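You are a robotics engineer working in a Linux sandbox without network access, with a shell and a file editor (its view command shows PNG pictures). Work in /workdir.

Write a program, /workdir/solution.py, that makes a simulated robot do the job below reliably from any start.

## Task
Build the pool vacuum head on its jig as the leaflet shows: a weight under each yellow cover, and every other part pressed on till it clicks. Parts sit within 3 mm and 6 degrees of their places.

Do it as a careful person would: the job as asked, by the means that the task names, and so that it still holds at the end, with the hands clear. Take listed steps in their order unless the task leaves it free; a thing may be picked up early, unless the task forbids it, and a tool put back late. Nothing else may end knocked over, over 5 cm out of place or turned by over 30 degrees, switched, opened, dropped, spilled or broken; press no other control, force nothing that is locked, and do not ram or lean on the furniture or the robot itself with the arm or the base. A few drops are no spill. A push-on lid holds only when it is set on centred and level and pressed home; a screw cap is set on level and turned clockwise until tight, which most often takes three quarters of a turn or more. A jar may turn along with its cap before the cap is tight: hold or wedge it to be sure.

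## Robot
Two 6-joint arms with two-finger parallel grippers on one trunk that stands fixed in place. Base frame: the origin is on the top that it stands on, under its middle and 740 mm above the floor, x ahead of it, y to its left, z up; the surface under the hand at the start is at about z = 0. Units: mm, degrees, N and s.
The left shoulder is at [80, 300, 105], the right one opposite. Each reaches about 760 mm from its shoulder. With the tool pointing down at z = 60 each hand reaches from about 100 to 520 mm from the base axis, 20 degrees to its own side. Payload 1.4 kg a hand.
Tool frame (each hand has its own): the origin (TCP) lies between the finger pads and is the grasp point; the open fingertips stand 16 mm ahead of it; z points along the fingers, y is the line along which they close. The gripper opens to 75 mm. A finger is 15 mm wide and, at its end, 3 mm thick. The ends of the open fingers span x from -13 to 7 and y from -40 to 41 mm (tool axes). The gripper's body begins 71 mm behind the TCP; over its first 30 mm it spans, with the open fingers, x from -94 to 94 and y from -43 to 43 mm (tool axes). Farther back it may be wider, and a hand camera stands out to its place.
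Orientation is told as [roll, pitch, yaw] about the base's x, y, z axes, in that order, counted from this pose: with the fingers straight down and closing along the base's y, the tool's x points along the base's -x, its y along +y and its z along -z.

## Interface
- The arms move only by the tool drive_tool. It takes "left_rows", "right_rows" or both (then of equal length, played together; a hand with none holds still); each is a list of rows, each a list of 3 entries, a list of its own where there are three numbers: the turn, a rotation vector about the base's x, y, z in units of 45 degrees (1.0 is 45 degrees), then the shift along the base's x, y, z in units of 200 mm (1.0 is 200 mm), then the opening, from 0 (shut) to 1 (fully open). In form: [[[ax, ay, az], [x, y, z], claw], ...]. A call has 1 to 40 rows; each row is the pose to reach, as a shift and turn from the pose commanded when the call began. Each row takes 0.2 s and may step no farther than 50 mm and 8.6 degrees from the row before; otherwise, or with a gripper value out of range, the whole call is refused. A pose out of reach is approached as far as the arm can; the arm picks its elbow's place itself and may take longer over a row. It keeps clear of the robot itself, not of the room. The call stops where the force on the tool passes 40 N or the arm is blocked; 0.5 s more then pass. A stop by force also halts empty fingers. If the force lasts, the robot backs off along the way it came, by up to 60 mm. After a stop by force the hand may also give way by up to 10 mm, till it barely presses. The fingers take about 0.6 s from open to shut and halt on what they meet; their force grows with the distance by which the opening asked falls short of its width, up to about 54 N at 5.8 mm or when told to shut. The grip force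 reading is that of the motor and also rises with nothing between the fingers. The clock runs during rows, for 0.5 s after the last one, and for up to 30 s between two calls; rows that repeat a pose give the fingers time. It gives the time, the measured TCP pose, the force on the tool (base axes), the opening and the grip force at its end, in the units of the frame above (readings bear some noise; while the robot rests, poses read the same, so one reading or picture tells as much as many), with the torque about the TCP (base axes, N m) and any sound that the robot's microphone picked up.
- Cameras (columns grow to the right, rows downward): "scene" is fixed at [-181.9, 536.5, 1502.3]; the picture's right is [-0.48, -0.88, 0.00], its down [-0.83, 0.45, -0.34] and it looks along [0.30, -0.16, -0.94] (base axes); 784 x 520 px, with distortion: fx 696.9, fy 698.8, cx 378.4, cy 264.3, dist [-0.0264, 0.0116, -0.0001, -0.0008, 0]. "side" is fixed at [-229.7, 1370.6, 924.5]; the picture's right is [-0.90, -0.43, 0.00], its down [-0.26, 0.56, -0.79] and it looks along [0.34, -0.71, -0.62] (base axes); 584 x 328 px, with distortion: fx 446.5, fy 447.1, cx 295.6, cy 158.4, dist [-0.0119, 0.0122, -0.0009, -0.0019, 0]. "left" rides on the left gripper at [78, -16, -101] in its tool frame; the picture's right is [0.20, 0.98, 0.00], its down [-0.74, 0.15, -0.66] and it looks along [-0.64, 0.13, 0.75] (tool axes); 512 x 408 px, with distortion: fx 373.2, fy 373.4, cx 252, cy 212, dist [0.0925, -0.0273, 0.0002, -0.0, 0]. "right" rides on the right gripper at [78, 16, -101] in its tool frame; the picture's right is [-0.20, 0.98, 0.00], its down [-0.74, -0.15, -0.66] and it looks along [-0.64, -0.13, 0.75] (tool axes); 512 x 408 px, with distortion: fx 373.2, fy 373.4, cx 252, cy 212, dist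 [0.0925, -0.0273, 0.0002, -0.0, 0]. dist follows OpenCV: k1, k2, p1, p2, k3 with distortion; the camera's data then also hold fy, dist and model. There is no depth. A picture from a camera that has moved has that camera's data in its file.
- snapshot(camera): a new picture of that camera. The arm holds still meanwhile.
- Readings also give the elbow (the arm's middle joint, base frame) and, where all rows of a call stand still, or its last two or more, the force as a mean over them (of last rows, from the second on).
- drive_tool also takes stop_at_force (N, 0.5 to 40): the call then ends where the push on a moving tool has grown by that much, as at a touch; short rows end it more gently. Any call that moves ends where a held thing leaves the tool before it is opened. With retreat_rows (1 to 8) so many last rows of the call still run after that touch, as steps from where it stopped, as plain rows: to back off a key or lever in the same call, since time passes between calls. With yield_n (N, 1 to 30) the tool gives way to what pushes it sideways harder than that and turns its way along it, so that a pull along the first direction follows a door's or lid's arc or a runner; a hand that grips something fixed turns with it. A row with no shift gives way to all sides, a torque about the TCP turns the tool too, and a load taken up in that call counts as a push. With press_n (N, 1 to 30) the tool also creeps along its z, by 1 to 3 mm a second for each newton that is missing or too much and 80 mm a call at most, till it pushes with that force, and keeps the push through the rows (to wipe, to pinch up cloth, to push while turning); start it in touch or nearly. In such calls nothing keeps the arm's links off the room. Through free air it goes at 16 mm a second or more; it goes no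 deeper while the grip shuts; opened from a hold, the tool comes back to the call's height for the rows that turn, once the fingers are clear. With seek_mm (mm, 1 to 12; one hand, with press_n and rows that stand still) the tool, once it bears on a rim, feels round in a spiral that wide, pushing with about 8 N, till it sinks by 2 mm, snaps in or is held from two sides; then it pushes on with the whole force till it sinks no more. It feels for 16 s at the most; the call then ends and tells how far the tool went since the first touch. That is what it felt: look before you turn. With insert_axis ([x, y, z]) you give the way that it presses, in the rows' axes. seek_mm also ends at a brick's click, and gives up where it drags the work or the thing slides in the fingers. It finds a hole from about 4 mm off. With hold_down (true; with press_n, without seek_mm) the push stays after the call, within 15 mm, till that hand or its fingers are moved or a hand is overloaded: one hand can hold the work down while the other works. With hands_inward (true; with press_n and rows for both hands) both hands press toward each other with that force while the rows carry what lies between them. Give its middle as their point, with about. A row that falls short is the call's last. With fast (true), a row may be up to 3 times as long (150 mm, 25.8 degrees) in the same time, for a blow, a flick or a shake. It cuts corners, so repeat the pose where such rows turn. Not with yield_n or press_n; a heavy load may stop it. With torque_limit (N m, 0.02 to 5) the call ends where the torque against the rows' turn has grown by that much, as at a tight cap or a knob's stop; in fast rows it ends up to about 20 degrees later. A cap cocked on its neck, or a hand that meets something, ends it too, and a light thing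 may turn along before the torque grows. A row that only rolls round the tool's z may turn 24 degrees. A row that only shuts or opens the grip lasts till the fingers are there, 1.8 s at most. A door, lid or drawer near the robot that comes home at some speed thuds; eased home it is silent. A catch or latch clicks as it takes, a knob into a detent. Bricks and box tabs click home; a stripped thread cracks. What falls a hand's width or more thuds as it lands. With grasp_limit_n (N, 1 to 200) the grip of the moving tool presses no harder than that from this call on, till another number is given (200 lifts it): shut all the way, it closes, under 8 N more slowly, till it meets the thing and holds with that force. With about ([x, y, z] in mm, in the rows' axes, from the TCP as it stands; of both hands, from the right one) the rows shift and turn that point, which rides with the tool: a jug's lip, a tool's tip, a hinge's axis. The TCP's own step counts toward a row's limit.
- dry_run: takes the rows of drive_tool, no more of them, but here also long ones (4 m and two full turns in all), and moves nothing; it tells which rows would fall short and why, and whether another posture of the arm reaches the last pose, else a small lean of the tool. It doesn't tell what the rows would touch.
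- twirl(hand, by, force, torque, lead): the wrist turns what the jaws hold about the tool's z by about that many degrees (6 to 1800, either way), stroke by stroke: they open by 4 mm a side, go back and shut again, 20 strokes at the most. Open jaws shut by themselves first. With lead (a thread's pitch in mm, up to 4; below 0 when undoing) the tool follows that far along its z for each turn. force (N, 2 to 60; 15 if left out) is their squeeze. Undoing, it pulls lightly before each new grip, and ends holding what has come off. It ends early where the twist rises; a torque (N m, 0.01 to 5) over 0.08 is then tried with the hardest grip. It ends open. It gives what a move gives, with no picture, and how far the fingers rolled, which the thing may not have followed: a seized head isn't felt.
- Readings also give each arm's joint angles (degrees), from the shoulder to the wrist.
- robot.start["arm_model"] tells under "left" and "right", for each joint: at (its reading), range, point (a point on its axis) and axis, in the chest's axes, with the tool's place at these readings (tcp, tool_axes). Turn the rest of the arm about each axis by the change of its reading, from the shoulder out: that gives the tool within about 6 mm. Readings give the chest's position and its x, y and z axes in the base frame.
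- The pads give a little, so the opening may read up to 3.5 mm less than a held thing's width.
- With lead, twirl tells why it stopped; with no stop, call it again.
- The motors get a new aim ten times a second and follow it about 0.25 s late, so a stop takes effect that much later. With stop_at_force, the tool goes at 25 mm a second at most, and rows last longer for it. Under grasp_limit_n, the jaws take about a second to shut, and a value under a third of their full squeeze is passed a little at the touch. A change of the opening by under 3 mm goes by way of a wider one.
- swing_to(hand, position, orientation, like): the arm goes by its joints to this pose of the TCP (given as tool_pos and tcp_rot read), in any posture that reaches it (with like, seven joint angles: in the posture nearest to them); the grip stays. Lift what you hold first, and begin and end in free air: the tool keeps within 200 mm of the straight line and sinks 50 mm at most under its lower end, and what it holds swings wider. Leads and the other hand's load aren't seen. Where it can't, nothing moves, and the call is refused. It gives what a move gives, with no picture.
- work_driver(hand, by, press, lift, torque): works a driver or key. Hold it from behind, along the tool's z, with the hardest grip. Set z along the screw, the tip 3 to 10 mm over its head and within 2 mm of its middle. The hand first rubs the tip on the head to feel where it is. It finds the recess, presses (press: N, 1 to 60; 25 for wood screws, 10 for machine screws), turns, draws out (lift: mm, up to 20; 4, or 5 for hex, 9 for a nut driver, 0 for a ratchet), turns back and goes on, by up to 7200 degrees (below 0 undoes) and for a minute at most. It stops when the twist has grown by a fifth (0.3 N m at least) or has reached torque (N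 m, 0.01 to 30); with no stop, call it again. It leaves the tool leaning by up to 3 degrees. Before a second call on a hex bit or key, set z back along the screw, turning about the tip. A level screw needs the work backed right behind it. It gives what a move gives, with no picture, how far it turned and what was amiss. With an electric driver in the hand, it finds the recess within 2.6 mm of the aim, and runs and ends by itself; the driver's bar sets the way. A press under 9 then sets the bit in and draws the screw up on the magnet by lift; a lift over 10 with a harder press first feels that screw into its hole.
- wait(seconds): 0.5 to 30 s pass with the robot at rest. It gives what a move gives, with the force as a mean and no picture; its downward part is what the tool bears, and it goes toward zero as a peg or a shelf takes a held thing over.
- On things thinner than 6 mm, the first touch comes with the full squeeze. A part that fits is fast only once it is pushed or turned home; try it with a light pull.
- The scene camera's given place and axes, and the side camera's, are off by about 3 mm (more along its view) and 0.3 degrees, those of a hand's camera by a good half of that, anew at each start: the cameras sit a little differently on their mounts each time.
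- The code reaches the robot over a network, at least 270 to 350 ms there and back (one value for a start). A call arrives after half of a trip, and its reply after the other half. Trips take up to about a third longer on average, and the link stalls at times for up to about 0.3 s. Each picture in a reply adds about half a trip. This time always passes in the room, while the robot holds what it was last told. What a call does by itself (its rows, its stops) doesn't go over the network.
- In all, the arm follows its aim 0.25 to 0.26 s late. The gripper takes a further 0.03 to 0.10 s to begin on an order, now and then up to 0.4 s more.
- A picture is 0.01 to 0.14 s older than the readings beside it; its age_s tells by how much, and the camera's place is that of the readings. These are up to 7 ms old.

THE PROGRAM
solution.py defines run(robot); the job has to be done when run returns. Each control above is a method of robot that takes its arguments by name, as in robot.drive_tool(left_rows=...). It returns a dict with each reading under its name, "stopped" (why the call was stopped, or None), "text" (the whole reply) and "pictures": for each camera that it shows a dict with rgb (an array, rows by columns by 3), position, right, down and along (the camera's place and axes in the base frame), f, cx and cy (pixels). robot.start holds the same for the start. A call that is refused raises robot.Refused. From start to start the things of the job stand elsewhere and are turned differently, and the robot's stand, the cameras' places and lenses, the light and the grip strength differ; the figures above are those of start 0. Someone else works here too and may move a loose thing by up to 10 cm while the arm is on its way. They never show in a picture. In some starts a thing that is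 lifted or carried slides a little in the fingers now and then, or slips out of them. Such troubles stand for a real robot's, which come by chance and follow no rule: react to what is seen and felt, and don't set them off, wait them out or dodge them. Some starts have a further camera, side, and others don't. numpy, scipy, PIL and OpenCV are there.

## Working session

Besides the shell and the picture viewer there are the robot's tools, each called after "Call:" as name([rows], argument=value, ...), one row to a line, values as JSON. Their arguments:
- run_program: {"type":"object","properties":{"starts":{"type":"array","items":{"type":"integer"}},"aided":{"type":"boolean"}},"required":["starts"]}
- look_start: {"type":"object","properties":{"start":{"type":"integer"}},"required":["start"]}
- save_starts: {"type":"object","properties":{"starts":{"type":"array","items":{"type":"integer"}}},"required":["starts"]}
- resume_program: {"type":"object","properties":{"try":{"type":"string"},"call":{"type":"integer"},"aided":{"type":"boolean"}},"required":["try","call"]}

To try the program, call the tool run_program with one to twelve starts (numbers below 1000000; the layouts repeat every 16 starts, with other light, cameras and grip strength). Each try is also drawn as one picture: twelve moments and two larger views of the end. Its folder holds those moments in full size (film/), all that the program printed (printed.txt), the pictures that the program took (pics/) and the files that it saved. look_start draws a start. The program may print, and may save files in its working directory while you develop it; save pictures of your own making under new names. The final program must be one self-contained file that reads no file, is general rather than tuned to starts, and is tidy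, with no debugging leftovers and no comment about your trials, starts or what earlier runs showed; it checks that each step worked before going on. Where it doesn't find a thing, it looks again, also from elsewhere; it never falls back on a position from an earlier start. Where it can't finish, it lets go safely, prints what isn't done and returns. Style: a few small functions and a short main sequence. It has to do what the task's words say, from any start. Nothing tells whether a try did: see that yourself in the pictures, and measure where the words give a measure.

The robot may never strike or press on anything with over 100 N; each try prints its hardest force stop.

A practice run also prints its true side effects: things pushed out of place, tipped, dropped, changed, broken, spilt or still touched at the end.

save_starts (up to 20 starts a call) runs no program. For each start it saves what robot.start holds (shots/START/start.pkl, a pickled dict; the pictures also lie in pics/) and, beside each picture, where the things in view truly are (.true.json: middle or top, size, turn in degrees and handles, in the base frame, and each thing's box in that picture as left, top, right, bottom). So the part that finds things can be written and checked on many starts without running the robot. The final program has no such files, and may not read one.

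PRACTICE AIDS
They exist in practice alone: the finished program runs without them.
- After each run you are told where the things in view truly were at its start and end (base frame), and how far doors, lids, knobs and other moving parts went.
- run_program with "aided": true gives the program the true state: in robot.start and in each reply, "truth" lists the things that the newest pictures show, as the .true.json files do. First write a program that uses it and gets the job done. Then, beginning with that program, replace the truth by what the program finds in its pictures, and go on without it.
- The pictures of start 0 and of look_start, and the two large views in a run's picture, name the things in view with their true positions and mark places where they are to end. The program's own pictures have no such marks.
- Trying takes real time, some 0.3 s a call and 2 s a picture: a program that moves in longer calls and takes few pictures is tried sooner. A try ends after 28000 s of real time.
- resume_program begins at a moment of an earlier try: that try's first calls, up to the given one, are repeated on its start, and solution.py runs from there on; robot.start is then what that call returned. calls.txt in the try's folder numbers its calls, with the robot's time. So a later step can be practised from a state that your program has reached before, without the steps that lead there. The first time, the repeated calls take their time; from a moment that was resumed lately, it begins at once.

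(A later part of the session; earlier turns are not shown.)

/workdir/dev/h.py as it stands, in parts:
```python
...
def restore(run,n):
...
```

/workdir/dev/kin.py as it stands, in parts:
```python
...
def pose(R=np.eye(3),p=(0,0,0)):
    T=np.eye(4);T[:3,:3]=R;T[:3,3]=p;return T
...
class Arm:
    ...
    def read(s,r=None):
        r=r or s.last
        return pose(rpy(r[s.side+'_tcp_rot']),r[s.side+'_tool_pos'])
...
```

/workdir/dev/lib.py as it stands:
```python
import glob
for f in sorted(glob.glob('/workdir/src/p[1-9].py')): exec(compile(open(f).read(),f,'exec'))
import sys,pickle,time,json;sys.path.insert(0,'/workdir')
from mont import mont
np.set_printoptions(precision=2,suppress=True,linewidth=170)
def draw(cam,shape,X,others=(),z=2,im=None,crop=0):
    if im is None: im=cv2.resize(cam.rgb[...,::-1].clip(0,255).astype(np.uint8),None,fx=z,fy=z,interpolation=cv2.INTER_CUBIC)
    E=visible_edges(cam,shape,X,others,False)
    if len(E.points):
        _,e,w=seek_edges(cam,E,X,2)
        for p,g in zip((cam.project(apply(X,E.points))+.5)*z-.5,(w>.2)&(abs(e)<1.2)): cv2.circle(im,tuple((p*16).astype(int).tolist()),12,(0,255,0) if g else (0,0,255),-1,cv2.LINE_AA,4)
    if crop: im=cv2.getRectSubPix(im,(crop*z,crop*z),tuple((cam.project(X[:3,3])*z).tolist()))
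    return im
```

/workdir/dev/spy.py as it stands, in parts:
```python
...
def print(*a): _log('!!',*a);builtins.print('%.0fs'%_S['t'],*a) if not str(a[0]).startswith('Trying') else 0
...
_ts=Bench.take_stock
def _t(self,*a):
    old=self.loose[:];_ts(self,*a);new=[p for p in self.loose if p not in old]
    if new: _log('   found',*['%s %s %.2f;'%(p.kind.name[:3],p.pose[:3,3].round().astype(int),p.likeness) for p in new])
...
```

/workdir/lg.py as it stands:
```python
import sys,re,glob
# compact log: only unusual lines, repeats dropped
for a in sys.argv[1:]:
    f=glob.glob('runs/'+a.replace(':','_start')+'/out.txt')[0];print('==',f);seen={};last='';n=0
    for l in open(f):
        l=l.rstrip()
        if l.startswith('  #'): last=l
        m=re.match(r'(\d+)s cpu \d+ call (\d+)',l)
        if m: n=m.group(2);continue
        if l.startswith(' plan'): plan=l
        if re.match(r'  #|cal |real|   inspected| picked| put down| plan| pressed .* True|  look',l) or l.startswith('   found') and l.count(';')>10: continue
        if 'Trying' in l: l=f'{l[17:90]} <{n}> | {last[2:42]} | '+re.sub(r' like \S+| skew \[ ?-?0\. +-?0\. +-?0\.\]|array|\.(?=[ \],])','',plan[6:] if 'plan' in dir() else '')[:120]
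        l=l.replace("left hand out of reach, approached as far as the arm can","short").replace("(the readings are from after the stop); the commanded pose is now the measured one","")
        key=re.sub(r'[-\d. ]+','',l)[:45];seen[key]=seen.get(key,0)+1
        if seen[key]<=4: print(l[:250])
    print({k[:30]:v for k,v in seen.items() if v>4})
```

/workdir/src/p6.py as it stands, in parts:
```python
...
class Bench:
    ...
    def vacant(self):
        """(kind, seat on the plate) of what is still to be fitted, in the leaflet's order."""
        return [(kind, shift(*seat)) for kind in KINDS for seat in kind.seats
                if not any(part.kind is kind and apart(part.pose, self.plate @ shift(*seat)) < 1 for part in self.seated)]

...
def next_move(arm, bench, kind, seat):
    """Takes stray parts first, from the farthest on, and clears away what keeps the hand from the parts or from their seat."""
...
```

View /workdir/v/a.png

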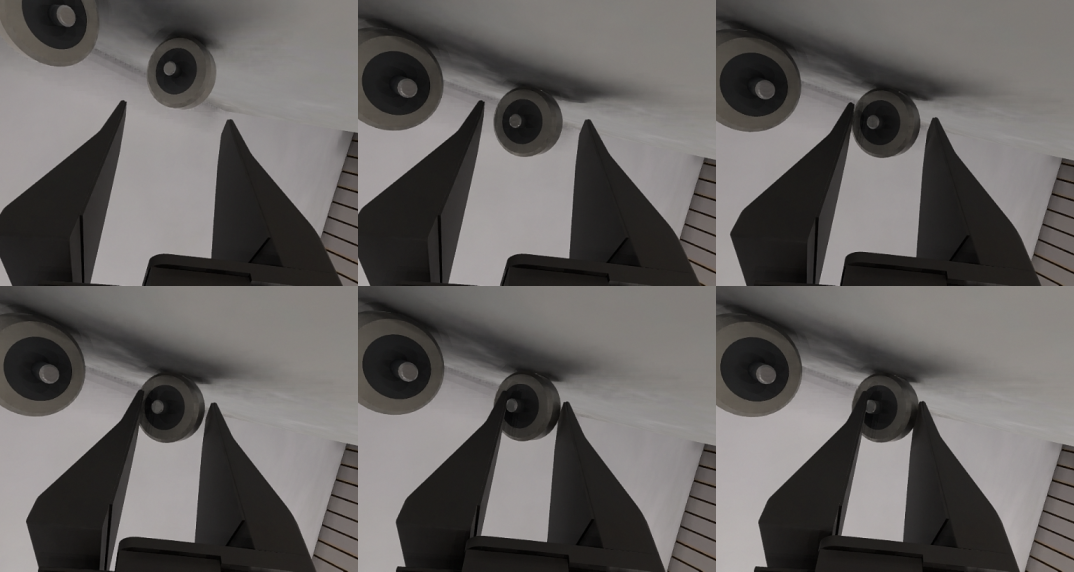

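Call:
run_program(starts=[65,83,71,77,62,54])

```text
start 65: the program ran to its end; ended at 1649 s after 866 calls; force stops 0; side effects: none; picture: runs/028_start65/film.png
truly, at the start (base frame, mm): steel weight middle [345.0, 104.0, 7.0], turned -78.0 degrees; steel weight middle [444.0, 87.0, 7.0], turned 134.0 degrees; steel weight middle [593.0, -37.0, 7.0], turned -98.0 degrees; steel weight middle [207.0, 47.0, 7.0], turned 53.0 degrees; vacuum wheel middle [625.0, 711.0, 18.0], turned 72.0 degrees; vacuum wheel middle [360.0, 683.0, 27.0], turned 105.0 degrees; vacuum wheel middle [490.0, 818.0, 18.0], turned -71.0 degrees; vacuum wheel middle [372.0, 584.0, 18.0], turned 158.0 degrees; vacuum wheel middle [213.0, 610.0, 18.0], turned -125.0 degrees; vacuum wheel middle [641.0, 647.0, 18.0], turned -1.0 degrees; vacuum wheel middle [391.0, 826.0, 18.0], turned 148.0 degrees; vacuum wheel middle [478.0, 477.0, 18.0], turned -104.0 degrees; weight cover middle [364.0, -46.0, 9.0], turned -28.0 degrees; weight cover middle [470.0, 190.0, 9.0], turned -93.0 degrees; weight cover middle [469.0, 317.0, 9.0], turned 167.0 degrees; weight cover middle [451.0, -43.0, 9.0], turned -91.0 degrees
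truly, at the end (base frame, mm): steel weight middle [314.0, 423.0, 32.0], turned -90.0 degrees; steel weight middle [315.0, 485.0, 32.0], turned -91.0 degrees; steel weight middle [314.0, 214.0, 32.0], turned 90.0 degrees; vacuum wheel middle [257.0, 495.0, 34.0], turned 90.0 degrees; vacuum wheel middle [373.0, 494.0, 34.0], turned 90.0 degrees; vacuum wheel middle [257.0, 300.0, 34.0], turned -90.0 degrees; vacuum wheel middle [373.0, 299.0, 34.0], turned 89.0 degrees; vacuum wheel middle [373.0, 204.0, 34.0], turned 90.0 degrees; vacuum wheel middle [257.0, 400.0, 34.0], turned -90.0 degrees; vacuum wheel middle [257.0, 205.0, 34.0], turned 90.0 degrees; vacuum wheel middle [373.0, 399.0, 34.0], turned -90.0 degrees; weight cover middle [315.0, 424.0, 34.0], turned -90.0 degrees; weight cover middle [315.0, 276.0, 34.0], turned -90.0 degrees; weight cover middle [315.0, 214.0, 34.0], turned -90.0 degrees; weight cover middle [315.0, 486.0, 34.0], turned -90.0 degrees; hose cuff middle [301.0, 350.0, 60.0], turned 75.0 degrees
1649s The vacuum head is built.

start 83: the program ran to its end; ended at 2719 s after 774 calls; force stops 0; side effects: none; picture: runs/028_start83/film.png
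truly, at the start (base frame, mm): steel weight middle [144.0, 62.0, 7.0], turned 140.0 degrees; steel weight middle [231.0, 28.0, 7.0], turned 143.0 degrees; steel weight middle [340.0, 94.0, 7.0], turned -140.0 degrees; steel weight middle [197.0, -76.0, 7.0], turned -18.0 degrees; vacuum wheel middle [348.0, 787.0, 18.0], turned -76.0 degrees; vacuum wheel middle [290.0, 573.0, 18.0], turned -45.0 degrees; vacuum wheel middle [141.0, 648.0, 18.0], turned 11.0 degrees; vacuum wheel middle [106.0, 513.0, 18.0], turned -78.0 degrees; vacuum wheel middle [109.0, 764.0, 18.0], turned 117.0 degrees; vacuum wheel middle [530.0, 562.0, 14.0], turned -114.0 degrees; vacuum wheel middle [416.0, 329.0, 18.0], turned -173.0 degrees; vacuum wheel middle [560.0, 739.0, 14.0], turned 162.0 degrees; weight cover middle [411.0, 228.0, 9.0], turned 101.0 degrees; weight cover middle [422.0, 97.0, 9.0], turned 158.0 degrees; weight cover middle [406.0, -74.0, 9.0], turned -135.0 degrees; weight cover middle [531.0, 45.0, 9.0], turned 100.0 degrees
truly, at the end (base frame, mm): steel weight middle [266.0, 487.0, 32.0], turned 90.0 degrees; steel weight middle [265.0, 277.0, 32.0], turned -90.0 degrees; steel weight middle [265.0, 215.0, 32.0], turned -90.0 degrees; steel weight middle [266.0, 424.0, 32.0], turned 90.0 degrees; vacuum wheel middle [207.0, 401.0, 34.0], turned -90.0 degrees; vacuum wheel middle [323.0, 301.0, 34.0], turned -90.0 degrees; vacuum wheel middle [323.0, 496.0, 34.0], turned -90.0 degrees; vacuum wheel middle [323.0, 401.0, 34.0], turned -90.0 degrees; vacuum wheel middle [207.0, 301.0, 34.0], turned 90.0 degrees; vacuum wheel middle [323.0, 206.0, 34.0], turned -90.0 degrees; vacuum wheel middle [207.0, 206.0, 34.0], turned 90.0 degrees; vacuum wheel middle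 [443.0, 940.0, 14.0], turned 126.0 degrees; weight cover middle [265.0, 215.0, 34.0], turned 90.0 degrees; weight cover middle [265.0, 277.0, 34.0], turned 90.0 degrees; weight cover middle [265.0, 425.0, 34.0], turned -90.0 degrees; weight cover middle [265.0, 487.0, 34.0], turned 90.0 degrees
2719s Not fitted: 1 x wheel, 1 x hose cuff, 1 x handle

start 71: the program ran to its end; ended at 1550 s after 832 calls; force stops 0; side effects: none; picture: runs/028_start71/film.png
truly, at the start (base frame, mm): steel weight middle [232.0, 14.0, 7.0], turned -14.0 degrees; steel weight middle [356.0, -106.0, 7.0], turned -150.0 degrees; steel weight middle [342.0, 85.0, 7.0], turned -130.0 degrees; steel weight middle [447.0, 20.0, 7.0], turned -164.0 degrees; vacuum wheel middle [222.0, 782.0, 14.0], turned 40.0 degrees; vacuum wheel middle [421.0, 456.0, 18.0], turned 69.0 degrees; vacuum wheel middle [279.0, 829.0, 18.0], turned -124.0 degrees; vacuum wheel middle [99.0, 663.0, 18.0], turned 11.0 degrees; vacuum wheel middle [306.0, 581.0, 18.0], turned 3.0 degrees; vacuum wheel middle [82.0, 541.0, 18.0], turned -15.0 degrees; vacuum wheel middle [565.0, 621.0, 18.0], turned 85.0 degrees; vacuum wheel middle [153.0, 645.0, 18.0], turned -76.0 degrees; weight cover middle [420.0, 270.0, 9.0], turned -88.0 degrees; weight cover middle [420.0, 190.0, 9.0], turned -93.0 degrees; weight cover middle [467.0, -75.0, 9.0], turned 149.0 degrees; weight cover middle [79.0, 125.0, 9.0], turned 40.0 degrees
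truly, at the end (base frame, mm): steel weight middle [264.0, 276.0, 32.0], turned 90.0 degrees; steel weight middle [264.0, 485.0, 32.0], turned 90.0 degrees; steel weight middle [264.0, 214.0, 32.0], turned -90.0 degrees; steel weight middle [265.0, 424.0, 32.0], turned -90.0 degrees; vacuum wheel middle [322.0, 400.0, 34.0], turned -90.0 degrees; vacuum wheel middle [206.0, 300.0, 34.0], turned 90.0 degrees; vacuum wheel middle [206.0, 495.0, 34.0], turned 90.0 degrees; vacuum wheel middle [322.0, 300.0, 34.0], turned -90.0 degrees; vacuum wheel middle [322.0, 495.0, 34.0], turned -90.0 degrees; vacuum wheel middle [322.0, 205.0, 34.0], turned -89.0 degrees; vacuum wheel middle [206.0, 400.0, 34.0], turned 90.0 degrees; vacuum wheel middle [206.0, 205.0, 34.0], turned -90.0 degrees; weight cover middle [264.0, 276.0, 34.0], turned -90.0 degrees; weight cover middle [264.0, 424.0, 34.0], turned -90.0 degrees; weight cover middle [264.0, 486.0, 34.0], turned 90.0 degrees; weight cover middle [264.0, 214.0, 34.0], turned 90.0 degrees
1550s The vacuum head is built.

start 77: the program crashed; ended at 1056 s after 554 calls; force stops 0; side effects: none; picture: runs/028_start77/film.png
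truly, at the start (base frame, mm): steel weight middle [432.0, 121.0, 7.0], turned -23.0 degrees; steel weight middle [162.0, -73.0, 7.0], turned -95.0 degrees; steel weight middle [271.0, 40.0, 7.0], turned 31.0 degrees; steel weight middle [476.0, -3.0, 7.0], turned 70.0 degrees; vacuum wheel middle [434.0, 457.0, 18.0], turned 65.0 degrees; vacuum wheel middle [120.0, 391.0, 18.0], turned -71.0 degrees; vacuum wheel middle [356.0, 577.0, 18.0], turned -21.0 degrees; vacuum wheel middle [164.0, 678.0, 18.0], turned 22.0 degrees; vacuum wheel middle [526.0, 575.0, 18.0], turned -75.0 degrees; vacuum wheel middle [263.0, 565.0, 19.0], turned 9.0 degrees; vacuum wheel middle [66.0, 492.0, 18.0], turned 46.0 degrees; vacuum wheel middle [318.0, 869.0, 18.0], turned 123.0 degrees; weight cover middle [422.0, 233.0, 9.0], turned -145.0 degrees; weight cover middle [420.0, -93.0, 9.0], turned 178.0 degrees; weight cover middle [177.0, 3.0, 9.0], turned 99.0 degrees; weight cover middle [355.0, 55.0, 9.0], turned 3.0 degrees
truly, at the end (base frame, mm): steel weight middle [264.0, 424.0, 32.0], turned 90.0 degrees; steel weight middle [264.0, 276.0, 32.0], turned -90.0 degrees; steel weight middle [264.0, 214.0, 32.0], turned 90.0 degrees; steel weight middle [266.0, 487.0, 32.0], turned 90.0 degrees; vacuum wheel middle [323.0, 495.0, 34.0], turned 90.0 degrees; vacuum wheel middle [120.0, 391.0, 18.0], turned -71.0 degrees; vacuum wheel middle [323.0, 300.0, 34.0], turned -90.0 degrees; vacuum wheel middle [323.0, 400.0, 34.0], turned -90.0 degrees; vacuum wheel middle [207.0, 205.0, 34.0], turned -90.0 degrees; vacuum wheel middle [323.0, 205.0, 34.0], turned -90.0 degrees; vacuum wheel middle [66.0, 492.0, 18.0], turned 46.0 degrees; vacuum wheel middle [207.0, 300.0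, 34.0], turned 90.0 degrees; weight cover middle [265.0, 214.0, 34.0], turned -90.0 degrees; weight cover middle [265.0, 486.0, 34.0], turned -90.0 degrees; weight cover middle [265.0, 424.0, 34.0], turned 90.0 degrees; weight cover middle [265.0, 276.0, 34.0], turned 90.0 degrees
Traceback (most recent call last):
  File "<string>", line 83, in run
  File "/workdir/src/p7.py", line 398, in run
    assemble(arm, bench)
    ~~~~~~~~^^^^^^^^^^^^
  File "/workdir/src/p7.py", line 383, in assemble
    advance(arm, bench)
    ~~~~~~~^^^^^^^^^^^^
  File "/workdir/src/p7.py", line 368, in advance
    survey(arm, bench)
    ~~~~~~^^^^^^^^^^^^
  File "<string>", line 11, in g
  File "/workdir/src/p7.py", line 114, in survey
    sweep(arm, bench, kind)
    ~~~~~^^^^^^^^^^^^^^^^^^
  File "/workdir/src/p7.py", line 97, in sweep
    bench.take_stock(arm.look(), wanted=kind)
    ~~~~~~~~~~~~~~~~^^^^^^^^^^^^^^^^^^^^^^^^^
TypeError: _t() got an unexpected keyword argument 'wanted'

start 62: the program ran to its end; ended at 1329 s after 762 calls; force stops 0; side effects: none; picture: runs/028_start62/film.png
truly, at the start (base frame, mm): steel weight middle [116.0, 18.0, 7.0], turned -24.0 degrees; steel weight middle [76.0, 132.0, 7.0], turned 79.0 degrees; steel weight middle [455.0, 26.0, 7.0], turned 107.0 degrees; steel weight middle [341.0, 30.0, 7.0], turned 76.0 degrees; vacuum wheel middle [274.0, 584.0, 18.0], turned -108.0 degrees; vacuum wheel middle [169.0, 714.0, 18.0], turned -75.0 degrees; vacuum wheel middle [286.0, 836.0, 18.0], turned -174.0 degrees; vacuum wheel middle [106.0, 562.0, 18.0], turned -129.0 degrees; vacuum wheel middle [441.0, 475.0, 18.0], turned 172.0 degrees; vacuum wheel middle [175.0, 610.0, 18.0], turned -42.0 degrees; vacuum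 wheel middle [271.0, 721.0, 27.0], turned -107.0 degrees; vacuum wheel middle [504.0, 611.0, 18.0], turned 136.0 degrees; weight cover middle [401.0, 97.0, 9.0], turned -71.0 degrees; weight cover middle [428.0, 377.0, 9.0], turned -77.0 degrees; weight cover middle [209.0, 26.0, 9.0], turned 0.0 degrees; weight cover middle [586.0, -32.0, 9.0], turned 162.0 degrees
truly, at the end (base frame, mm): steel weight middle [265.0, 486.0, 32.0], turned 90.0 degrees; steel weight middle [264.0, 215.0, 32.0], turned 90.0 degrees; steel weight middle [265.0, 425.0, 32.0], turned 90.0 degrees; steel weight middle [264.0, 277.0, 32.0], turned 90.0 degrees; vacuum wheel middle [323.0, 400.0, 34.0], turned -90.0 degrees; vacuum wheel middle [207.0, 206.0, 34.0], turned -90.0 degrees; vacuum wheel middle [207.0, 401.0, 34.0], turned 90.0 degrees; vacuum wheel middle [323.0, 300.0, 34.0], turned 91.0 degrees; vacuum wheel middle [323.0, 495.0, 34.0], turned 90.0 degrees; vacuum wheel middle [323.0, 205.0, 34.0], turned -89.0 degrees; vacuum wheel middle [207.0, 496.0, 34.0], turned 90.0 degrees; vacuum wheel middle [207.0, 301.0, 34.0], turned 90.0 degrees; weight cover middle [265.0, 276.0, 34.0], turned -90.0 degrees; weight cover middle [265.0, 424.0, 34.0], turned -90.0 degrees; weight cover middle [265.0, 214.0, 34.0], turned 90.0 degrees; weight cover middle [265.0, 486.0, 34.0], turned -90.0 degrees
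1328s The vacuum head is built.

start 54: the program ran to its end; ended at 1707 s after 939 calls; force stops 0; side effects: none; picture: runs/028_start54/film.png
truly, at the start (base frame, mm): steel weight middle [150.0, 94.0, 7.0], turned 144.0 degrees; steel weight middle [276.0, 62.0, 7.0], turned -69.0 degrees; steel weight middle [557.0, -9.0, 7.0], turned 38.0 degrees; steel weight middle [401.0, 138.0, 7.0], turned -29.0 degrees; vacuum wheel middle [168.0, 569.0, 18.0], turned -34.0 degrees; vacuum wheel middle [602.0, 750.0, 18.0], turned 148.0 degrees; vacuum wheel middle [345.0, 776.0, 28.0], turned -40.0 degrees; vacuum wheel middle [123.0, 664.0, 18.0], turned -88.0 degrees; vacuum wheel middle [210.0, 663.0, 18.0], turned 87.0 degrees; vacuum wheel middle [414.0, 612.0, 18.0], turned -94.0 degrees; vacuum wheel middle [582.0, 664.0, 18.0], turned -48.0 degrees; vacuum wheel middle [227.0, 855.0, 18.0], turned -169.0 degrees; weight cover middle [466.0, 348.0, 9.0], turned -69.0 degrees; weight cover middle [461.0, 241.0, 9.0], turned 21.0 degrees; weight cover middle [480.0, 60.0, 9.0], turned 175.0 degrees; weight cover middle [566.0, 106.0, 9.0], turned 106.0 degrees
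truly, at the end (base frame, mm): steel weight middle [314.0, 474.0, 32.0], turned -90.0 degrees; steel weight middle [314.0, 263.0, 32.0], turned -90.0 degrees; steel weight middle [314.0, 326.0, 32.0], turned -90.0 degrees; vacuum wheel middle [372.0, 254.0, 34.0], turned -90.0 degrees; vacuum wheel middle [256.0, 544.0, 34.0], turned 90.0 degrees; vacuum wheel middle [256.0, 254.0, 34.0], turned -90.0 degrees; vacuum wheel middle [372.0, 349.0, 34.0], turned -90.0 degrees; vacuum wheel middle [372.0, 449.0, 34.0], turned -90.0 degrees; vacuum wheel middle [372.0, 544.0, 34.0], turned -90.0 degrees; vacuum wheel middle [256.0, 449.0, 34.0], turned -90.0 degrees; vacuum wheel middle [256.0, 349.0, 34.0], turned 90.0 degrees; weight cover middle [314.0, 263.0, 34.0], turned -90.0 degrees; weight cover middle [314.0, 325.0, 34.0], turned 90.0 degrees; weight cover middle [314.0, 473.0, 34.0], turned 90.0 degrees; weight cover middle [314.0, 535.0, 34.0], turned 90.0 degrees; hose cuff middle [300.0, 399.0, 60.0], turned -86.0 degrees
1706s The vacuum head is built.
```

```bash
cd /workdir; sed -i 's/def _t(self,\*a):/def _t(self,*a,**k):/; s/_ts(self,\*a);/_ts(self,*a,**k);/' dev/spy.py; python lg.py 028:65 028:83 028:71 028:77 028:62 028:54
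```

```text
== runs/028_start65/out.txt
 pressed weight False [-0.  -0.7  7.6] lead [-0.9 -0.6  1.6] lags 0.8 0.8 2.1 W
   found whe [641 646  19] 0.74;
!! The vacuum head is built.
{}
== runs/028_start83/out.txt
   found whe [543 770  15] 0.83;
the wheel lies otherwise than it seemed. <23> | #38 m_whe 0.84/9 [-20.9  38.7   0.6] [ 1 | wheel at [536 779  12] cost 91 w 38 q [-40  65  44  23 119  43] stop (([ 81, 604,  19]), ([0, 0, 1]))
   found whe [513 821  15] 0.79;
   found whe [494 853  15] 0.81;
   found whe [482 874  15] 0.80;
   not seated weight [  0. 136.   7.]
the weight does not sit in its seat. <170> | #200 check 0.88/1 [-1.7  0.   3.3] [-0.4 | weight at [146  66   7] cost 5 w 28 q [ 61  -6 134  50  91 112] stop None
no way to take a wheel to its seat. <683> | #685 m_whe 0.77/4 [-0.7 -0.5 -2. ] [ 2.2 | wheel at [440 945  13] cost inf w 14 q [-47  83  17  39 141 -40] stop None
no way to take a wheel to its seat. <688> | #685 m_whe 0.77/4 [-0.7 -0.5 -2. ] [ 2.2 | wheel at [440 945  13] cost inf w 14 q [-47  83  17  39 141 -40] stop None
no way to take a wheel to its seat. <691> | #685 m_whe 0.77/4 [-0.7 -0.5 -2. ] [ 2.2 | wheel at [440 945  13] cost inf w 14 q [-47  83  17  39 141 -40] stop None
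no way to take a wheel to its seat. <694> | #685 m_whe 0.77/4 [-0.7 -0.5 -2. ] [ 2.2 | wheel at [440 945  13] cost inf w 14 q [-47  83  17  39 141 -40] stop None
!! Not fitted: 1 x wheel, 1 x hose cuff, 1 x handle
{'foundwhe[];': 7, 'nowaytotakeawheeltoitsseat<>|#': 30}
== runs/028_start71/out.txt
  dry 198 18 left hand would fall short: row 15 (row 15: joint 4 at its end (1 is at the shoulder); short by 52.0 mm and 322.0 degrees; another posture of the arm reaches the last pos
  dry 202 5 every row is in reach
  call 580 {'heard': 'pop'} F [3.3, 2.2, 13.7] at [210.3, 310.1, 56.4]
the wheel does not sit in its seat. <540> | #556 seat (0.84 0.84) 0.84/2 [-0.  -0.1  | wheel at [426 450  19] cost 5 w 14 q [-19  33  79  65  87 -40] stop None
  dry 588 6 every row is in reach
  dry 591 5 every row is in reach
  call 598 {'heard': 'snap'} F [4.8, -0.8, 1.9] at [215.4, 301.8, 51.8]
  call 599 {'heard': 'pop'} F [-4.3, -0.5, -0.4] at [215.1, 302.0, 95.6]
  call 625 {'heard': 'pop'} F [6.6, 0.8, 6.8] at [216.3, 300.4, 51.1]
  call 626 {'heard': 'snap'} F [1.0, 1.0, 2.1] at [214.4, 300.7, 50.8]
  dry 788 9 every row is in reach
!! The vacuum head is built.
{'dryeveryrowisinreach': 5}
== runs/028_start77/out.txt
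Traceback (most recent call last):
  File "<string>", line 83, in run
  File "/workdir/src/p7.py", line 398, in run
    assemble(arm, bench)
    ~~~~~~~~^^^^^^^^^^^^
  File "/workdir/src/p7.py", line 383, in assemble
    advance(arm, bench)
    ~~~~~~~^^^^^^^^^^^^
  File "/workdir/src/p7.py", line 368, in advance
    survey(arm, bench)
    ~~~~~~^^^^^^^^^^^^
  File "<string>", line 11, in g
  File "/workdir/src/p7.py", line 114, in survey
    sweep(arm, bench, kind)
    ~~~~~^^^^^^^^^^^^^^^^^^
  File "/workdir/src/p7.py", line 97, in sweep
    bench.take_stock(arm.look(), wanted=kind)
    ~~~~~~~~~~~~~~~~^^^^^^^^^^^^^^^^^^^^^^^^^
TypeError: _t() got an unexpected keyword argument 'wanted'

{}
== runs/028_start62/out.txt
  dry 24 8 every row is in reach
  dry 27 5 every row is in reach
!! The vacuum head is built.
{}
== runs/028_start54/out.txt
the weight is not where it was seen. <109> | #115 m_wei 0.29/9 [ 32.2 -11.4   0.1] [  | weight at [562  -3   6] cost 27 w 28 q [ 29  55  52  41  78 -19] stop (([360, 120,   7]), ([0, 0, 1]))
   found wei [612 -13   7] 1.04;
 pressed wheel False [ 0.6 -0.9 -1.7] lead [-1.4  1.7 -0.7] lags 0.6 0.3 1.1 -0.1 0.6 -0.4 0.2 -0.1 0.5 -0.1 -0.2 -0.2 0.0 -0.1 -0.2 0.4 0.7 1.1 0.1 -0.3 0.3 1.6 2.9 W 3.9 5.2 6.5 7.7
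  call 527 {'heard': 'pop'} F [1.4, 0.1, 4.0] at [371.2, 541.2, 57.7]
the wheel does not sit in its seat. <453> | #505 seat (0.76 0.77) 0.76/2 [-0.1  0.   | wheel at [416 615  19] cost 4 w 14 q [-43  39  70  56  77 -40] stop None
  call 544 {'heard': 'snap'} F [1.9, 1.5, 1.5] at [367.1, 540.6, 58.2]
  call 545 {'heard': 'pop'} F [-1.2, -0.7, -2.5] at [368.0, 540.2, 101.5]
the handle cannot be placed as it is held. <860> | #875 seat (0.17 0.72) 0.72/28 [  0.7   1 | handle at [340  90  67] cost 10 w 28 q [ 51  11  98  68 105 -99] stop None
!! The vacuum head is built.
{}
```

```bash
cd /workdir; head -48 runs/028_start83/out.txt | cut -c1-250; head -60 runs/028_start83/calls.txt | tr '\n' ';'; echo; grep -n "wheel at \[5\|survey" runs/024_start67/out.txt | head; head -30 runs/024_start67/out.txt | cut -c1-220
```

```text
   found cov [406 -69   9] 0.80; cov [532  50   9] 0.79; cov [422 101   9] 0.77; cov [412 232   9] 0.76; wei [234  32   7] 0.75; wei [199 -73   7] 0.72; hos [418 461  34] 0.51; wei [344  99   7] 0.70; whe [346 791  19] 0.70; wei [149  63   7] 0.66; w
cal 0.70 0.73 0.64 0.69 0.68 0.70 0.68 0.67 [-11.95   5.03   1.01  -0.15  -0.29  -0.52] [ 0.   -0.25 -0.15 -3.02  2.3   2.02]
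   found whe [543 770  15] 0.83;
  #23 m_han 0.58/12 [-2.4 -0.1 -0.5] [-1.7  0.2  2.7]
   inspected handle [501. 703.  14.] q [-48.  24.  88.  30.  75. 104.]
93s cpu 65 call 23 survey [0, 0, 0, 0, 0] seated 0
 plan wheel at [543. 770.  15.] like 0.83 cost 88 w 38 skew [0. 0. 0.] q [-42.  57.  62.   6. 109.  40.] stop (array([ 81., 604.,  19.]), array([0., 0., 1.]))
  #25 m_whe 0.91/4 [-6.1  8.7 -2.4] [ 0.3  0.8 -6.9]
   inspected wheel [536. 779.  12.] q [-45.  47.  60.  35.  87. 108.]
 plan wheel at [536. 779.  12.] like 0.83 cost 91 w 38 skew [0. 0. 0.] q [-40.  65.  44.  23. 119.  43.] stop (array([ 81., 604.,  19.]), array([0., 0., 1.]))
  #28 m_wei 0.77/4 [-2.2  1.3 -0.1] [-1.8 -1.1 -3.3]
   inspected weight [232.  33.   7.] q [ 57.  18.  93.  71.  88. -12.]
 plan wheel at [536. 779.  12.] like 0.83 cost 91 w 38 skew [0. 0. 0.] q [-40.  65.  44.  23. 119.  43.] stop (array([ 81., 604.,  19.]), array([0., 0., 1.]))
  #30 m_wei 0.87/4 [-1.2  2.1  0.8] [-0.7 -1.4  0.6]
   inspected weight [198. -71.   8.] q [ 69.  36.  66.  80.  87. -12.]
 plan wheel at [536. 779.  12.] like 0.83 cost 91 w 38 skew [0. 0. 0.] q [-40.  65.  44.  23. 119.  43.] stop (array([ 81., 604.,  19.]), array([0., 0., 1.]))
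  #32 m_wei 0.74/4 [-2.6  0.8 -1.4] [-0.3 -0.6 -3.9]
   inspected weight [341. 100.   6.] q [ 36.  25.  84.  74.  88. -11.]
 plan wheel at [536. 779.  12.] like 0.83 cost 91 w 38 skew [0. 0. 0.] q [-40.  65.  44.  23. 119.  43.] stop (array([ 81., 604.,  19.]), array([0., 0., 1.]))
  #34 m_wei 0.74/4 [-3.1  2.4  0.1] [-1.2 -1.7  1.1]
   inspected weight [146.  66.   7.] q [ 67.   4. 111.  69.  87.   6.]
 plan wheel at [536. 779.  12.] like 0.83 cost 91 w 38 skew [0. 0. 0.] q [-40.  65.  44.  23. 119.  43.] stop (array([ 81., 604.,  19.]), array([0., 0., 1.]))
  #38 m_whe 0.84/9 [-20.9  38.7   0.6] [ 1.5 -1.  -3.1]
 picked None gap 43.2
!! Trying again: the wheel lies otherwise than it seemed.
   found whe [513 821  15] 0.79;
255s cpu 188 call 41 survey [0, 0, 0, 0, 0] seated 0
 plan wheel at [529. 569.  15.] like 0.65 cost 36 w 38 skew [ 0. -0.  0.] q [-38.  54.  50.  53.  64.  -9.] stop (array([ 81., 604.,  19.]), array([0., 0., 1.]))
  #43 m_whe 0.70/4 [-0.8 -3.  -1.5] [-2.6 -0.1  4. ]
   inspected wheel [528. 566.  13.] q [-36.  12. 104.  28.  74. 103.]
 plan wheel at [528. 566.  13.] like 0.65 cost 40 w 38 skew [ 0. -0.  0.] q [-37.  52.  55.  50.  66.  -1.] stop (array([ 81., 604.,  19.]), array([0., 0., 1.]))
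  #47 m_whe 0.73/5 [ 1.5  1.  -0.1] [-0.4 -0.1  0.1]
 picked wheel at [530. 567.  13.] like 0.65 cost 40 w 38 skew [ 0. -0.  0.] q [-37.  52.  55.  50.  66.  -1.] stop (array([ 81., 604.,  19.]), array([0., 0., 1.])) gap 36.2
  #57 held (0.66 0.66) 0.66/2 [-1.1 -0.5 -0.4] [ 0.  -0.2 -0. ]
 put down lags -1.1 -0.7 -1.1 -0.4 0.6 1.8 3.2 1.9 -0.9
   found whe [494 853  15] 0.81;
363s cpu 272 call 69 survey [0, 0, 0, 0, 0] seated 0
 plan weight at [341. 100.   6.] like 0.70 cost 1 w 28 skew [ 0. -0.  0.] q [ 37.  28.  93.  58.  90. -13.] stop None
  #72 m_wei 0.68/5 [-0.4 -0.3 -0.2] [-0.   0.5 -0.2]
  #76 m_wei 0.62/5 [ 0.6  0.7 -0.3] [-0.1 -0.1  0.2]
 picked weight at [342. 100.   5.] like 0.70 cost 1 w 28 skew [ 0. -0.  0.] q [ 37.  29.  93.  58.  90. -13.] stop None gap 27.7
  #83 seat (0.77 0.81) 0.77/2 [-0.1  0.2  0.1] [-0.   0.1  0.2] 0.72/1 [-0.1  0.3 -0.4] [-0.2 -0.1  0. ]
  #85 seat (0.70 0.72) 0.70/2 [-0.1  0.   0.2] [ 0.   0.  -0.1] 0.71/1 [ 0.1  0.4 -0.3] [-0.  -0.1  0.2]
 pressed weight True [-0.3  0.1 -1.2] lead [-0.7  0.3  0.3] lags -0.2 -0.2 -0.5 -0.1 -0.6 -0.1 0.0 0.6 1.8 2.8 W
  #100 check 0.85/1 [-1.3  0.   1.6] [ 1.1  1.6 -0.2] 0.71/1 [-0.   0.2  0.1] [-0.1 -0.1 -0.2]
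   found whe [482 874  15] 0.80;
436s cpu 292 call 102 survey [0, 0, 0, 0, 0] seated 1
 plan weight at [232.  33.   7.] like 0.75 cost 2 w 28 skew [-0. -0.  0.] q [ 64.  16. 110.  52.  90. -63.] stop None
1 3.3 s drive_tool;2 6.4 s drive_tool;3 6.7 s snapshot;4 41.8 s drive_tool;5 42.2 s snapshot;6 47.4 s drive_tool;7 47.7 s snapshot;8 51.5 s drive_tool;9 51.8 s snapshot;10 57.4 s drive_tool;11 57.7 s snapshot;12 63.0 s drive_tool;13 63.4 s snapshot;14 67.9 s drive_tool;15 68.2 s snapshot;16 72.3 s drive_tool;17 72.6 s snapshot;18 78.2 s drive_tool;19 78.5 s snapshot;20 85.5 s drive_tool;21 85.8 s snapshot;22 93.3 s drive_tool;23 93.6 s snapshot;24 119.4 s drive_tool;25 119.7 s snapshot;26 146.0 s drive_tool;27 149.1 s drive_tool;28 149.3 s snapshot;29 169.5 s drive_tool;30 169.8 s snapshot;31 190.0 s drive_tool;32 190.3 s snapshot;33 209.1 s drive_tool;34 209.4 s snapshot;35 243.8 s drive_tool;36 245.0 s drive_tool;37 246.0 s drive_tool;38 246.4 s snapshot;39 249.1 s drive_tool;40 255.0 s drive_tool;41 255.3 s snapshot;42 290.9 s drive_tool;43 291.3 s snapshot;44 326.9 s drive_tool;45 328.1 s drive_tool;46 329.2 s drive_tool;47 329.5 s snapshot;48 331.1 s drive_tool;49 332.2 s drive_tool;50 333.4 s drive_tool;51 334.4 s drive_tool;52 335.5 s drive_tool;53 336.5 s drive_tool;54 338.0 s drive_tool;55 339.6 s drive_tool;56 345.8 s drive_tool;57 346.1 s snapshot;58 348.5 s drive_tool;59 349.5 s drive_tool;60 350.5 s drive_tool;
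6:77s cpu 39 call 23 survey [0, 0, 0, 0, 0] seated 0
7: plan wheel at [536. 757.  15.] like 0.98 cost 34 w 38 skew [0. 0. 0.] q [-40.  58.  57.  16. 112.  37.] stop (array([ 80., 589.,  19.]), array([0., 0., 1.]))
10: plan wheel at [533. 763.  13.] like 0.98 cost 98 w 38 skew [  0.   0. -16.] q [-40.  60.  52.  20. 113.  35.] stop (array([ 80., 589.,  19.]), array([0., 0., 1.]))
13: plan wheel at [533. 763.  13.] like 0.98 cost 98 w 38 skew [  0.   0. -16.] q [-40.  60.  52.  20. 113.  35.] stop (array([ 80., 589.,  19.]), array([0., 0., 1.]))
16: plan wheel at [533. 763.  13.] like 0.98 cost 98 w 38 skew [  0.   0. -16.] q [-40.  60.  52.  20. 113.  35.] stop (array([ 80., 589.,  19.]), array([0., 0., 1.]))
19: plan wheel at [533. 763.  13.] like 0.98 cost 98 w 38 skew [  0.   0. -16.] q [-40.  60.  52.  20. 113.  35.] stop (array([ 80., 589.,  19.]), array([0., 0., 1.]))
22: plan wheel at [533. 763.  13.] like 0.98 cost 98 w 38 skew [  0.   0. -16.] q [-40.  60.  52.  20. 113.  35.] stop (array([ 80., 589.,  19.]), array([0., 0., 1.]))
27:193s cpu 116 call 42 survey [0, 0, 0, 0, 0] seated 0
28: plan wheel at [514. 794.  15.] like 0.96 cost 40 w 38 skew [0. 0. 0.] q [-44.  61.  49.  19. 112.  37.] stop (array([ 80., 589.,  19.]), array([0., 0., 1.]))
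31: plan wheel at [510. 800.  12.] like 0.96 cost 98 w 38 skew [  0.   0. -16.] q [-46.  61.  51.  16. 106.  30.] stop (array([ 80., 589.,  19.]), array([0., 0., 1.]))
   found hos [410 455  34] 0.70; wei [222  29   7] 0.88; wei [330  95   7] 0.88; wei [188 -75   7] 0.87; wei [136  62   7] 0.86; cov [402 228   9] 0.85; cov [519  45   9] 0.83; cov [398 -73   9] 0.81; cov [413  96   9] 0
cal 0.73 0.77 0.68 0.71 0.74 0.76 0.75 0.72 [-20.04  -1.35   0.44  -0.26  -0.44  -0.61] [ 0.   -0.4   0.09 -3.16  2.28  1.77]
   found whe [536 757  15] 0.98;
  #23 m_han 0.60/12 [-2.1  0.2  0. ] [-1.9  0.1  0.3]
   inspected handle [493. 695.  15.] q [-47.  25.  87.  31.  75. 104.]
77s cpu 39 call 23 survey [0, 0, 0, 0, 0] seated 0
 plan wheel at [536. 757.  15.] like 0.98 cost 34 w 38 skew [0. 0. 0.] q [-40.  58.  57.  16. 112.  37.] stop (array([ 80., 589.,  19.]), array([0., 0., 1.]))
  #25 m_whe 0.93/4 [-2.8  6.1 -2.2] [ 2.9 -4.4  1.4]
   inspected wheel [533. 763.  13.] q [-45.  46.  62.  34.  88. 107.]
 plan wheel at [533. 763.  13.] like 0.98 cost 98 w 38 skew [  0.   0. -16.] q [-40.  60.  52.  20. 113.  35.] stop (array([ 80., 589.,  19.]), array([0., 0., 1.]))
  #28 m_wei 0.77/4 [ 0.5 -1.7  0.6] [-1.9 -0.4  5.6]
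   inspected weight [223.  27.   8.] q [ 57.  17.  94.  72.  88. -13.]
 plan wheel at [533. 763.  13.] like 0.98 cost 98 w 38 skew [  0.   0. -16.] q [-40.  60.  52.  20. 113.  35.] stop (array([ 80., 589.,  19.]), array([0., 0., 1.]))
  #30 m_wei 0.77/4 [ 2.  -2.3 -1.4] [-0.2 -0.2 -1.7]
   inspected weight [332.  93.   6.] q [ 36.  24.  86.  74.  88. -13.]
 plan wheel at [533. 763.  13.] like 0.98 cost 98 w 38 skew [  0.   0. -16.] q [-40.  60.  52.  20. 113.  35.] stop (array([ 80., 589.,  19.]), array([0., 0., 1.]))
  #32 m_wei 0.89/4 [ 1.5 -2.2  0.9] [-1.  -1.1  1.8]
   inspected weight [189. -77.   8.] q [ 69.  35.  68.  80.  87. -13.]
 plan wheel at [533. 763.  13.] like 0.98 cost 98 w 38 skew [  0.   0. -16.] q [-40.  60.  52.  20. 113.  35.] stop (array([ 80., 589.,  19.]), array([0., 0., 1.]))
  #34 m_wei 0.90/4 [ 0.2 -2.1  0.1] [-1.2 -0.5  6.7]
   inspected weight [137.  60.   7.] q [ 61.   4. 111.  71.  78. -23.]
 plan wheel at [533. 763.  13.] like 0.98 cost 98 w 38 skew [  0.   0. -16.] q [-40.  60.  52.  20. 113.  35.] stop (array([ 80., 589.,  19.]), array([0., 0., 1.]))
  #39 m_whe 0.70/9 [-14.6  28.7   1.8] [-1.4  3.6  7.2]
 picked None gap 51.0
!! Trying again: the wheel lies otherwise than it seemed.
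   found whe [514 794  15] 0.96;
193s cpu 116 call 42 survey [0, 0, 0, 0, 0] seated 0
 plan wheel at [514. 794.  15.] like 0.96 cost 40 w 38 skew [0. 0. 0.] q [-44.  61.  49.  19. 112.  37.] stop (array([ 80., 589.,  19.]), array([0., 0., 1.]))
  #44 m_whe 0.94/4 [-3.8  5.7 -2.2] [ 1.  -0.5  5.8]
   inspected wheel [510. 800.  12.] q [-48.  49.  55.  37.  88. 108.]
```

```bash
cd /workdir; cat dev/h.py; cat > t63.py <<'E'
exec(open('dev/h.py').read())
import cProfile,pstats
arm,b=restore('028_start83',25)
pr=cProfile.Profile();pr.enable()
m=next_move(arm,b,WEIGHT,b.plate@b.vacant()[0][1])
pr.disable();print(m.cost,m.part.pose[:3,3])
pstats.Stats(pr).sort_stats('cumtime').print_stats(28)
E
python t63.py | cut -c1-150; python -c "import scipy,numpy;print(scipy.__version__,numpy.__version__)"
```

```text
exec(open('/workdir/dev/lib.py').read())
from PIL import Image
def pic(run,n,name='left'):
    d=json.load(open(f'/workdir/runs/{run}/pics/{n:03d}_{name}.json'));d['rgb']=np.array(Image.open(f'/workdir/runs/{run}/pics/{n:03d}_{name}.png').convert('RGB'));return d
import os
def callpic(run,c):
    calls=[int(l.split()[0]) for l in open(f'runs/{run}/calls.txt') if 'snapshot' in l]
    pics=sorted((int(f.split('_')[0]),f.split('_')[1][:-4]) for f in os.listdir(f'runs/{run}/pics') if f.endswith('.png'))
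    return pic(run,*pics[calls.index(c)-len(calls)])
def cam_at(run,n,pose,tool,gap):
    c=Camera(callpic(run,n));c.pose=pose;c.screens=[(fingers(round(gap)),tool)];c.blind[360:]=1;return c
def hviews(run):
    X,cams=pickle.load(open(f'runs/{run}/handle.pkl','rb'));return X,[cam_at(run,n,p,t,g) for p,t,g,n in cams]
def shape_of(n):
    v=globals().get(n);return v.shape if isinstance(v,Kind) else v
def logged(run,n):
    pose,tool,gap,keep=pickle.load(open(f'runs/{run}/f{n:04d}.pkl','rb'))
    return cam_at(run,n,pose,tool,gap),tool,[(shape_of(a),X0,X,[(shape_of(s),Y) for s,Y in o if s]) for a,X0,X,o in keep]
import glob
def dump_at(run,n):
    f=[x for x in sorted(glob.glob(f'runs/{run}/b*.pkl')) if int(x[-8:-4])>=n]
    return pickle.load(open(f[0],'rb'))
def restore(run,n):
    d=dump_at(run,n);b=Bench.__new__(Bench);b.plate=d['plate'];b.leaflet=(LEAFLET,d['leaflet'])
    b.fixtures=[(PLATE,b.plate),(JIG,b.plate),(RACK,d['boards'][0]),(NEST,d['boards'][1])]
    b.ground=Relief(b.fixtures);b.room=Relief([b.leaflet,(WALL,b.plate),(ROBOT,ORIGIN)],b.ground)
    P=lambda L:[Part(KINDS[k],X,l,X,m) for k,X,l,m in L]
    b.loose,b.seated,b.ghosts,b.shunned,b.first_picture=P(d['loose']),P(d['seated']),[],d['shunned'],None
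    a=Arm.__new__(Arm);a.calibration=Calibration();vars(a.calibration).update(d['cal']);a.reading=a.command=d['reading'];a.gap=d['gap'];a.opening=75
    a.held=d['held'] and P(d['held'])[0];a.lead=np.zeros(3);a.follow=lambda w:print('follow',*[q.round() for q in w])
    return a,b
def limiting(a,g,o,rel,m=.5):
    tool=a.calibration.tool(g);finger = FINGER_DOTS + np.multiply.outer(o, [[0, .5, 0]])
    for name,dots,r,below in [('f',apply(tool,np.concatenate([finger, finger * [1, -1, 1]], -2)),2,.5),('h',apply(tool,HAND_DOTS),12,3)]+[('l',apply(fr,d),40,38) for fr,d in zip(links(g),LINK_DOTS)]:
        h=dots[:,2]-rel.at(dots,r+m)-below;print('   ',name,h.min().round(1),dots[h.argmin()].round(),end='')
    print()
91.2153325674791 [536.39 778.73  12.23]
         1297085 function calls in 18.868 seconds

   Ordered by: cumulative time
   List reduced from 170 to 28 due to restriction <28>

   ncalls  tottime  percall  cumtime  percall filename:lineno(function)
        1    0.000    0.000   18.868   18.868 /workdir/src/p6.py:201(next_move)
        1    0.004    0.004   18.866   18.866 /workdir/src/p6.py:203(aside)
        1    0.010    0.010   18.862   18.862 /workdir/src/p6.py:185(plan)
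       94    0.446    0.005   18.644    0.198 /workdir/src/p6.py:140(grip_costs)
       94    0.148    0.002   15.694    0.167 /workdir/src/p6.py:112(effort)
      441    0.638    0.001    8.844    0.020 /workdir/src/p5.py:242(clearance)
     1947    4.001    0.002    7.977    0.004 /workdir/src/p5.py:17(links)
       91    0.037    0.000    7.065    0.078 /workdir/src/p6.py:102(tightness)
        2    0.034    0.017    4.761    2.381 /workdir/src/p6.py:171(best_pick)
    12037    1.957    0.000    3.740    0.000 /workdir/src/p1.py:36(turn)
      723    0.004    0.000    3.661    0.005 /workdir/src/p5.py:28(forward)
      535    0.059    0.000    3.315    0.006 /workdir/src/p5.py:66(sag)
      441    0.048    0.000    2.972    0.007 /workdir/src/p5.py:91(tool)
     2208    0.377    0.000    2.660    0.001 /workdir/src/p2.py:129(at)
       94    1.058    0.011    2.303    0.025 /workdir/src/p6.py:134(skewed)
     2359    1.190    0.001    1.933    0.001 /workdir/src/p2.py:125(cells)
       94    0.054    0.001    1.869    0.020 /workdir/src/p5.py:94(joints)
      248    0.022    0.000    1.732    0.007 /workdir/src/p5.py:55(leeway)
       94    0.050    0.001    1.284    0.014 /workdir/src/p6.py:229(raised)
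     2218    0.044    0.000    1.046    0.000 {built-in method builtins.sum}
     2771    1.002    0.000    1.028    0.000 /workdir/src/p1.py:54(apply)
     9630    0.974    0.000    0.974    0.000 /workdir/src/p5.py:71(<genexpr>)
      689    0.228    0.000    0.732    0.001 /workdir/src/p5.py:48(camera_room)
      188    0.493    0.003    0.675    0.004 /workdir/src/p5.py:32(inverse)


1.16.1 2.3.5
```

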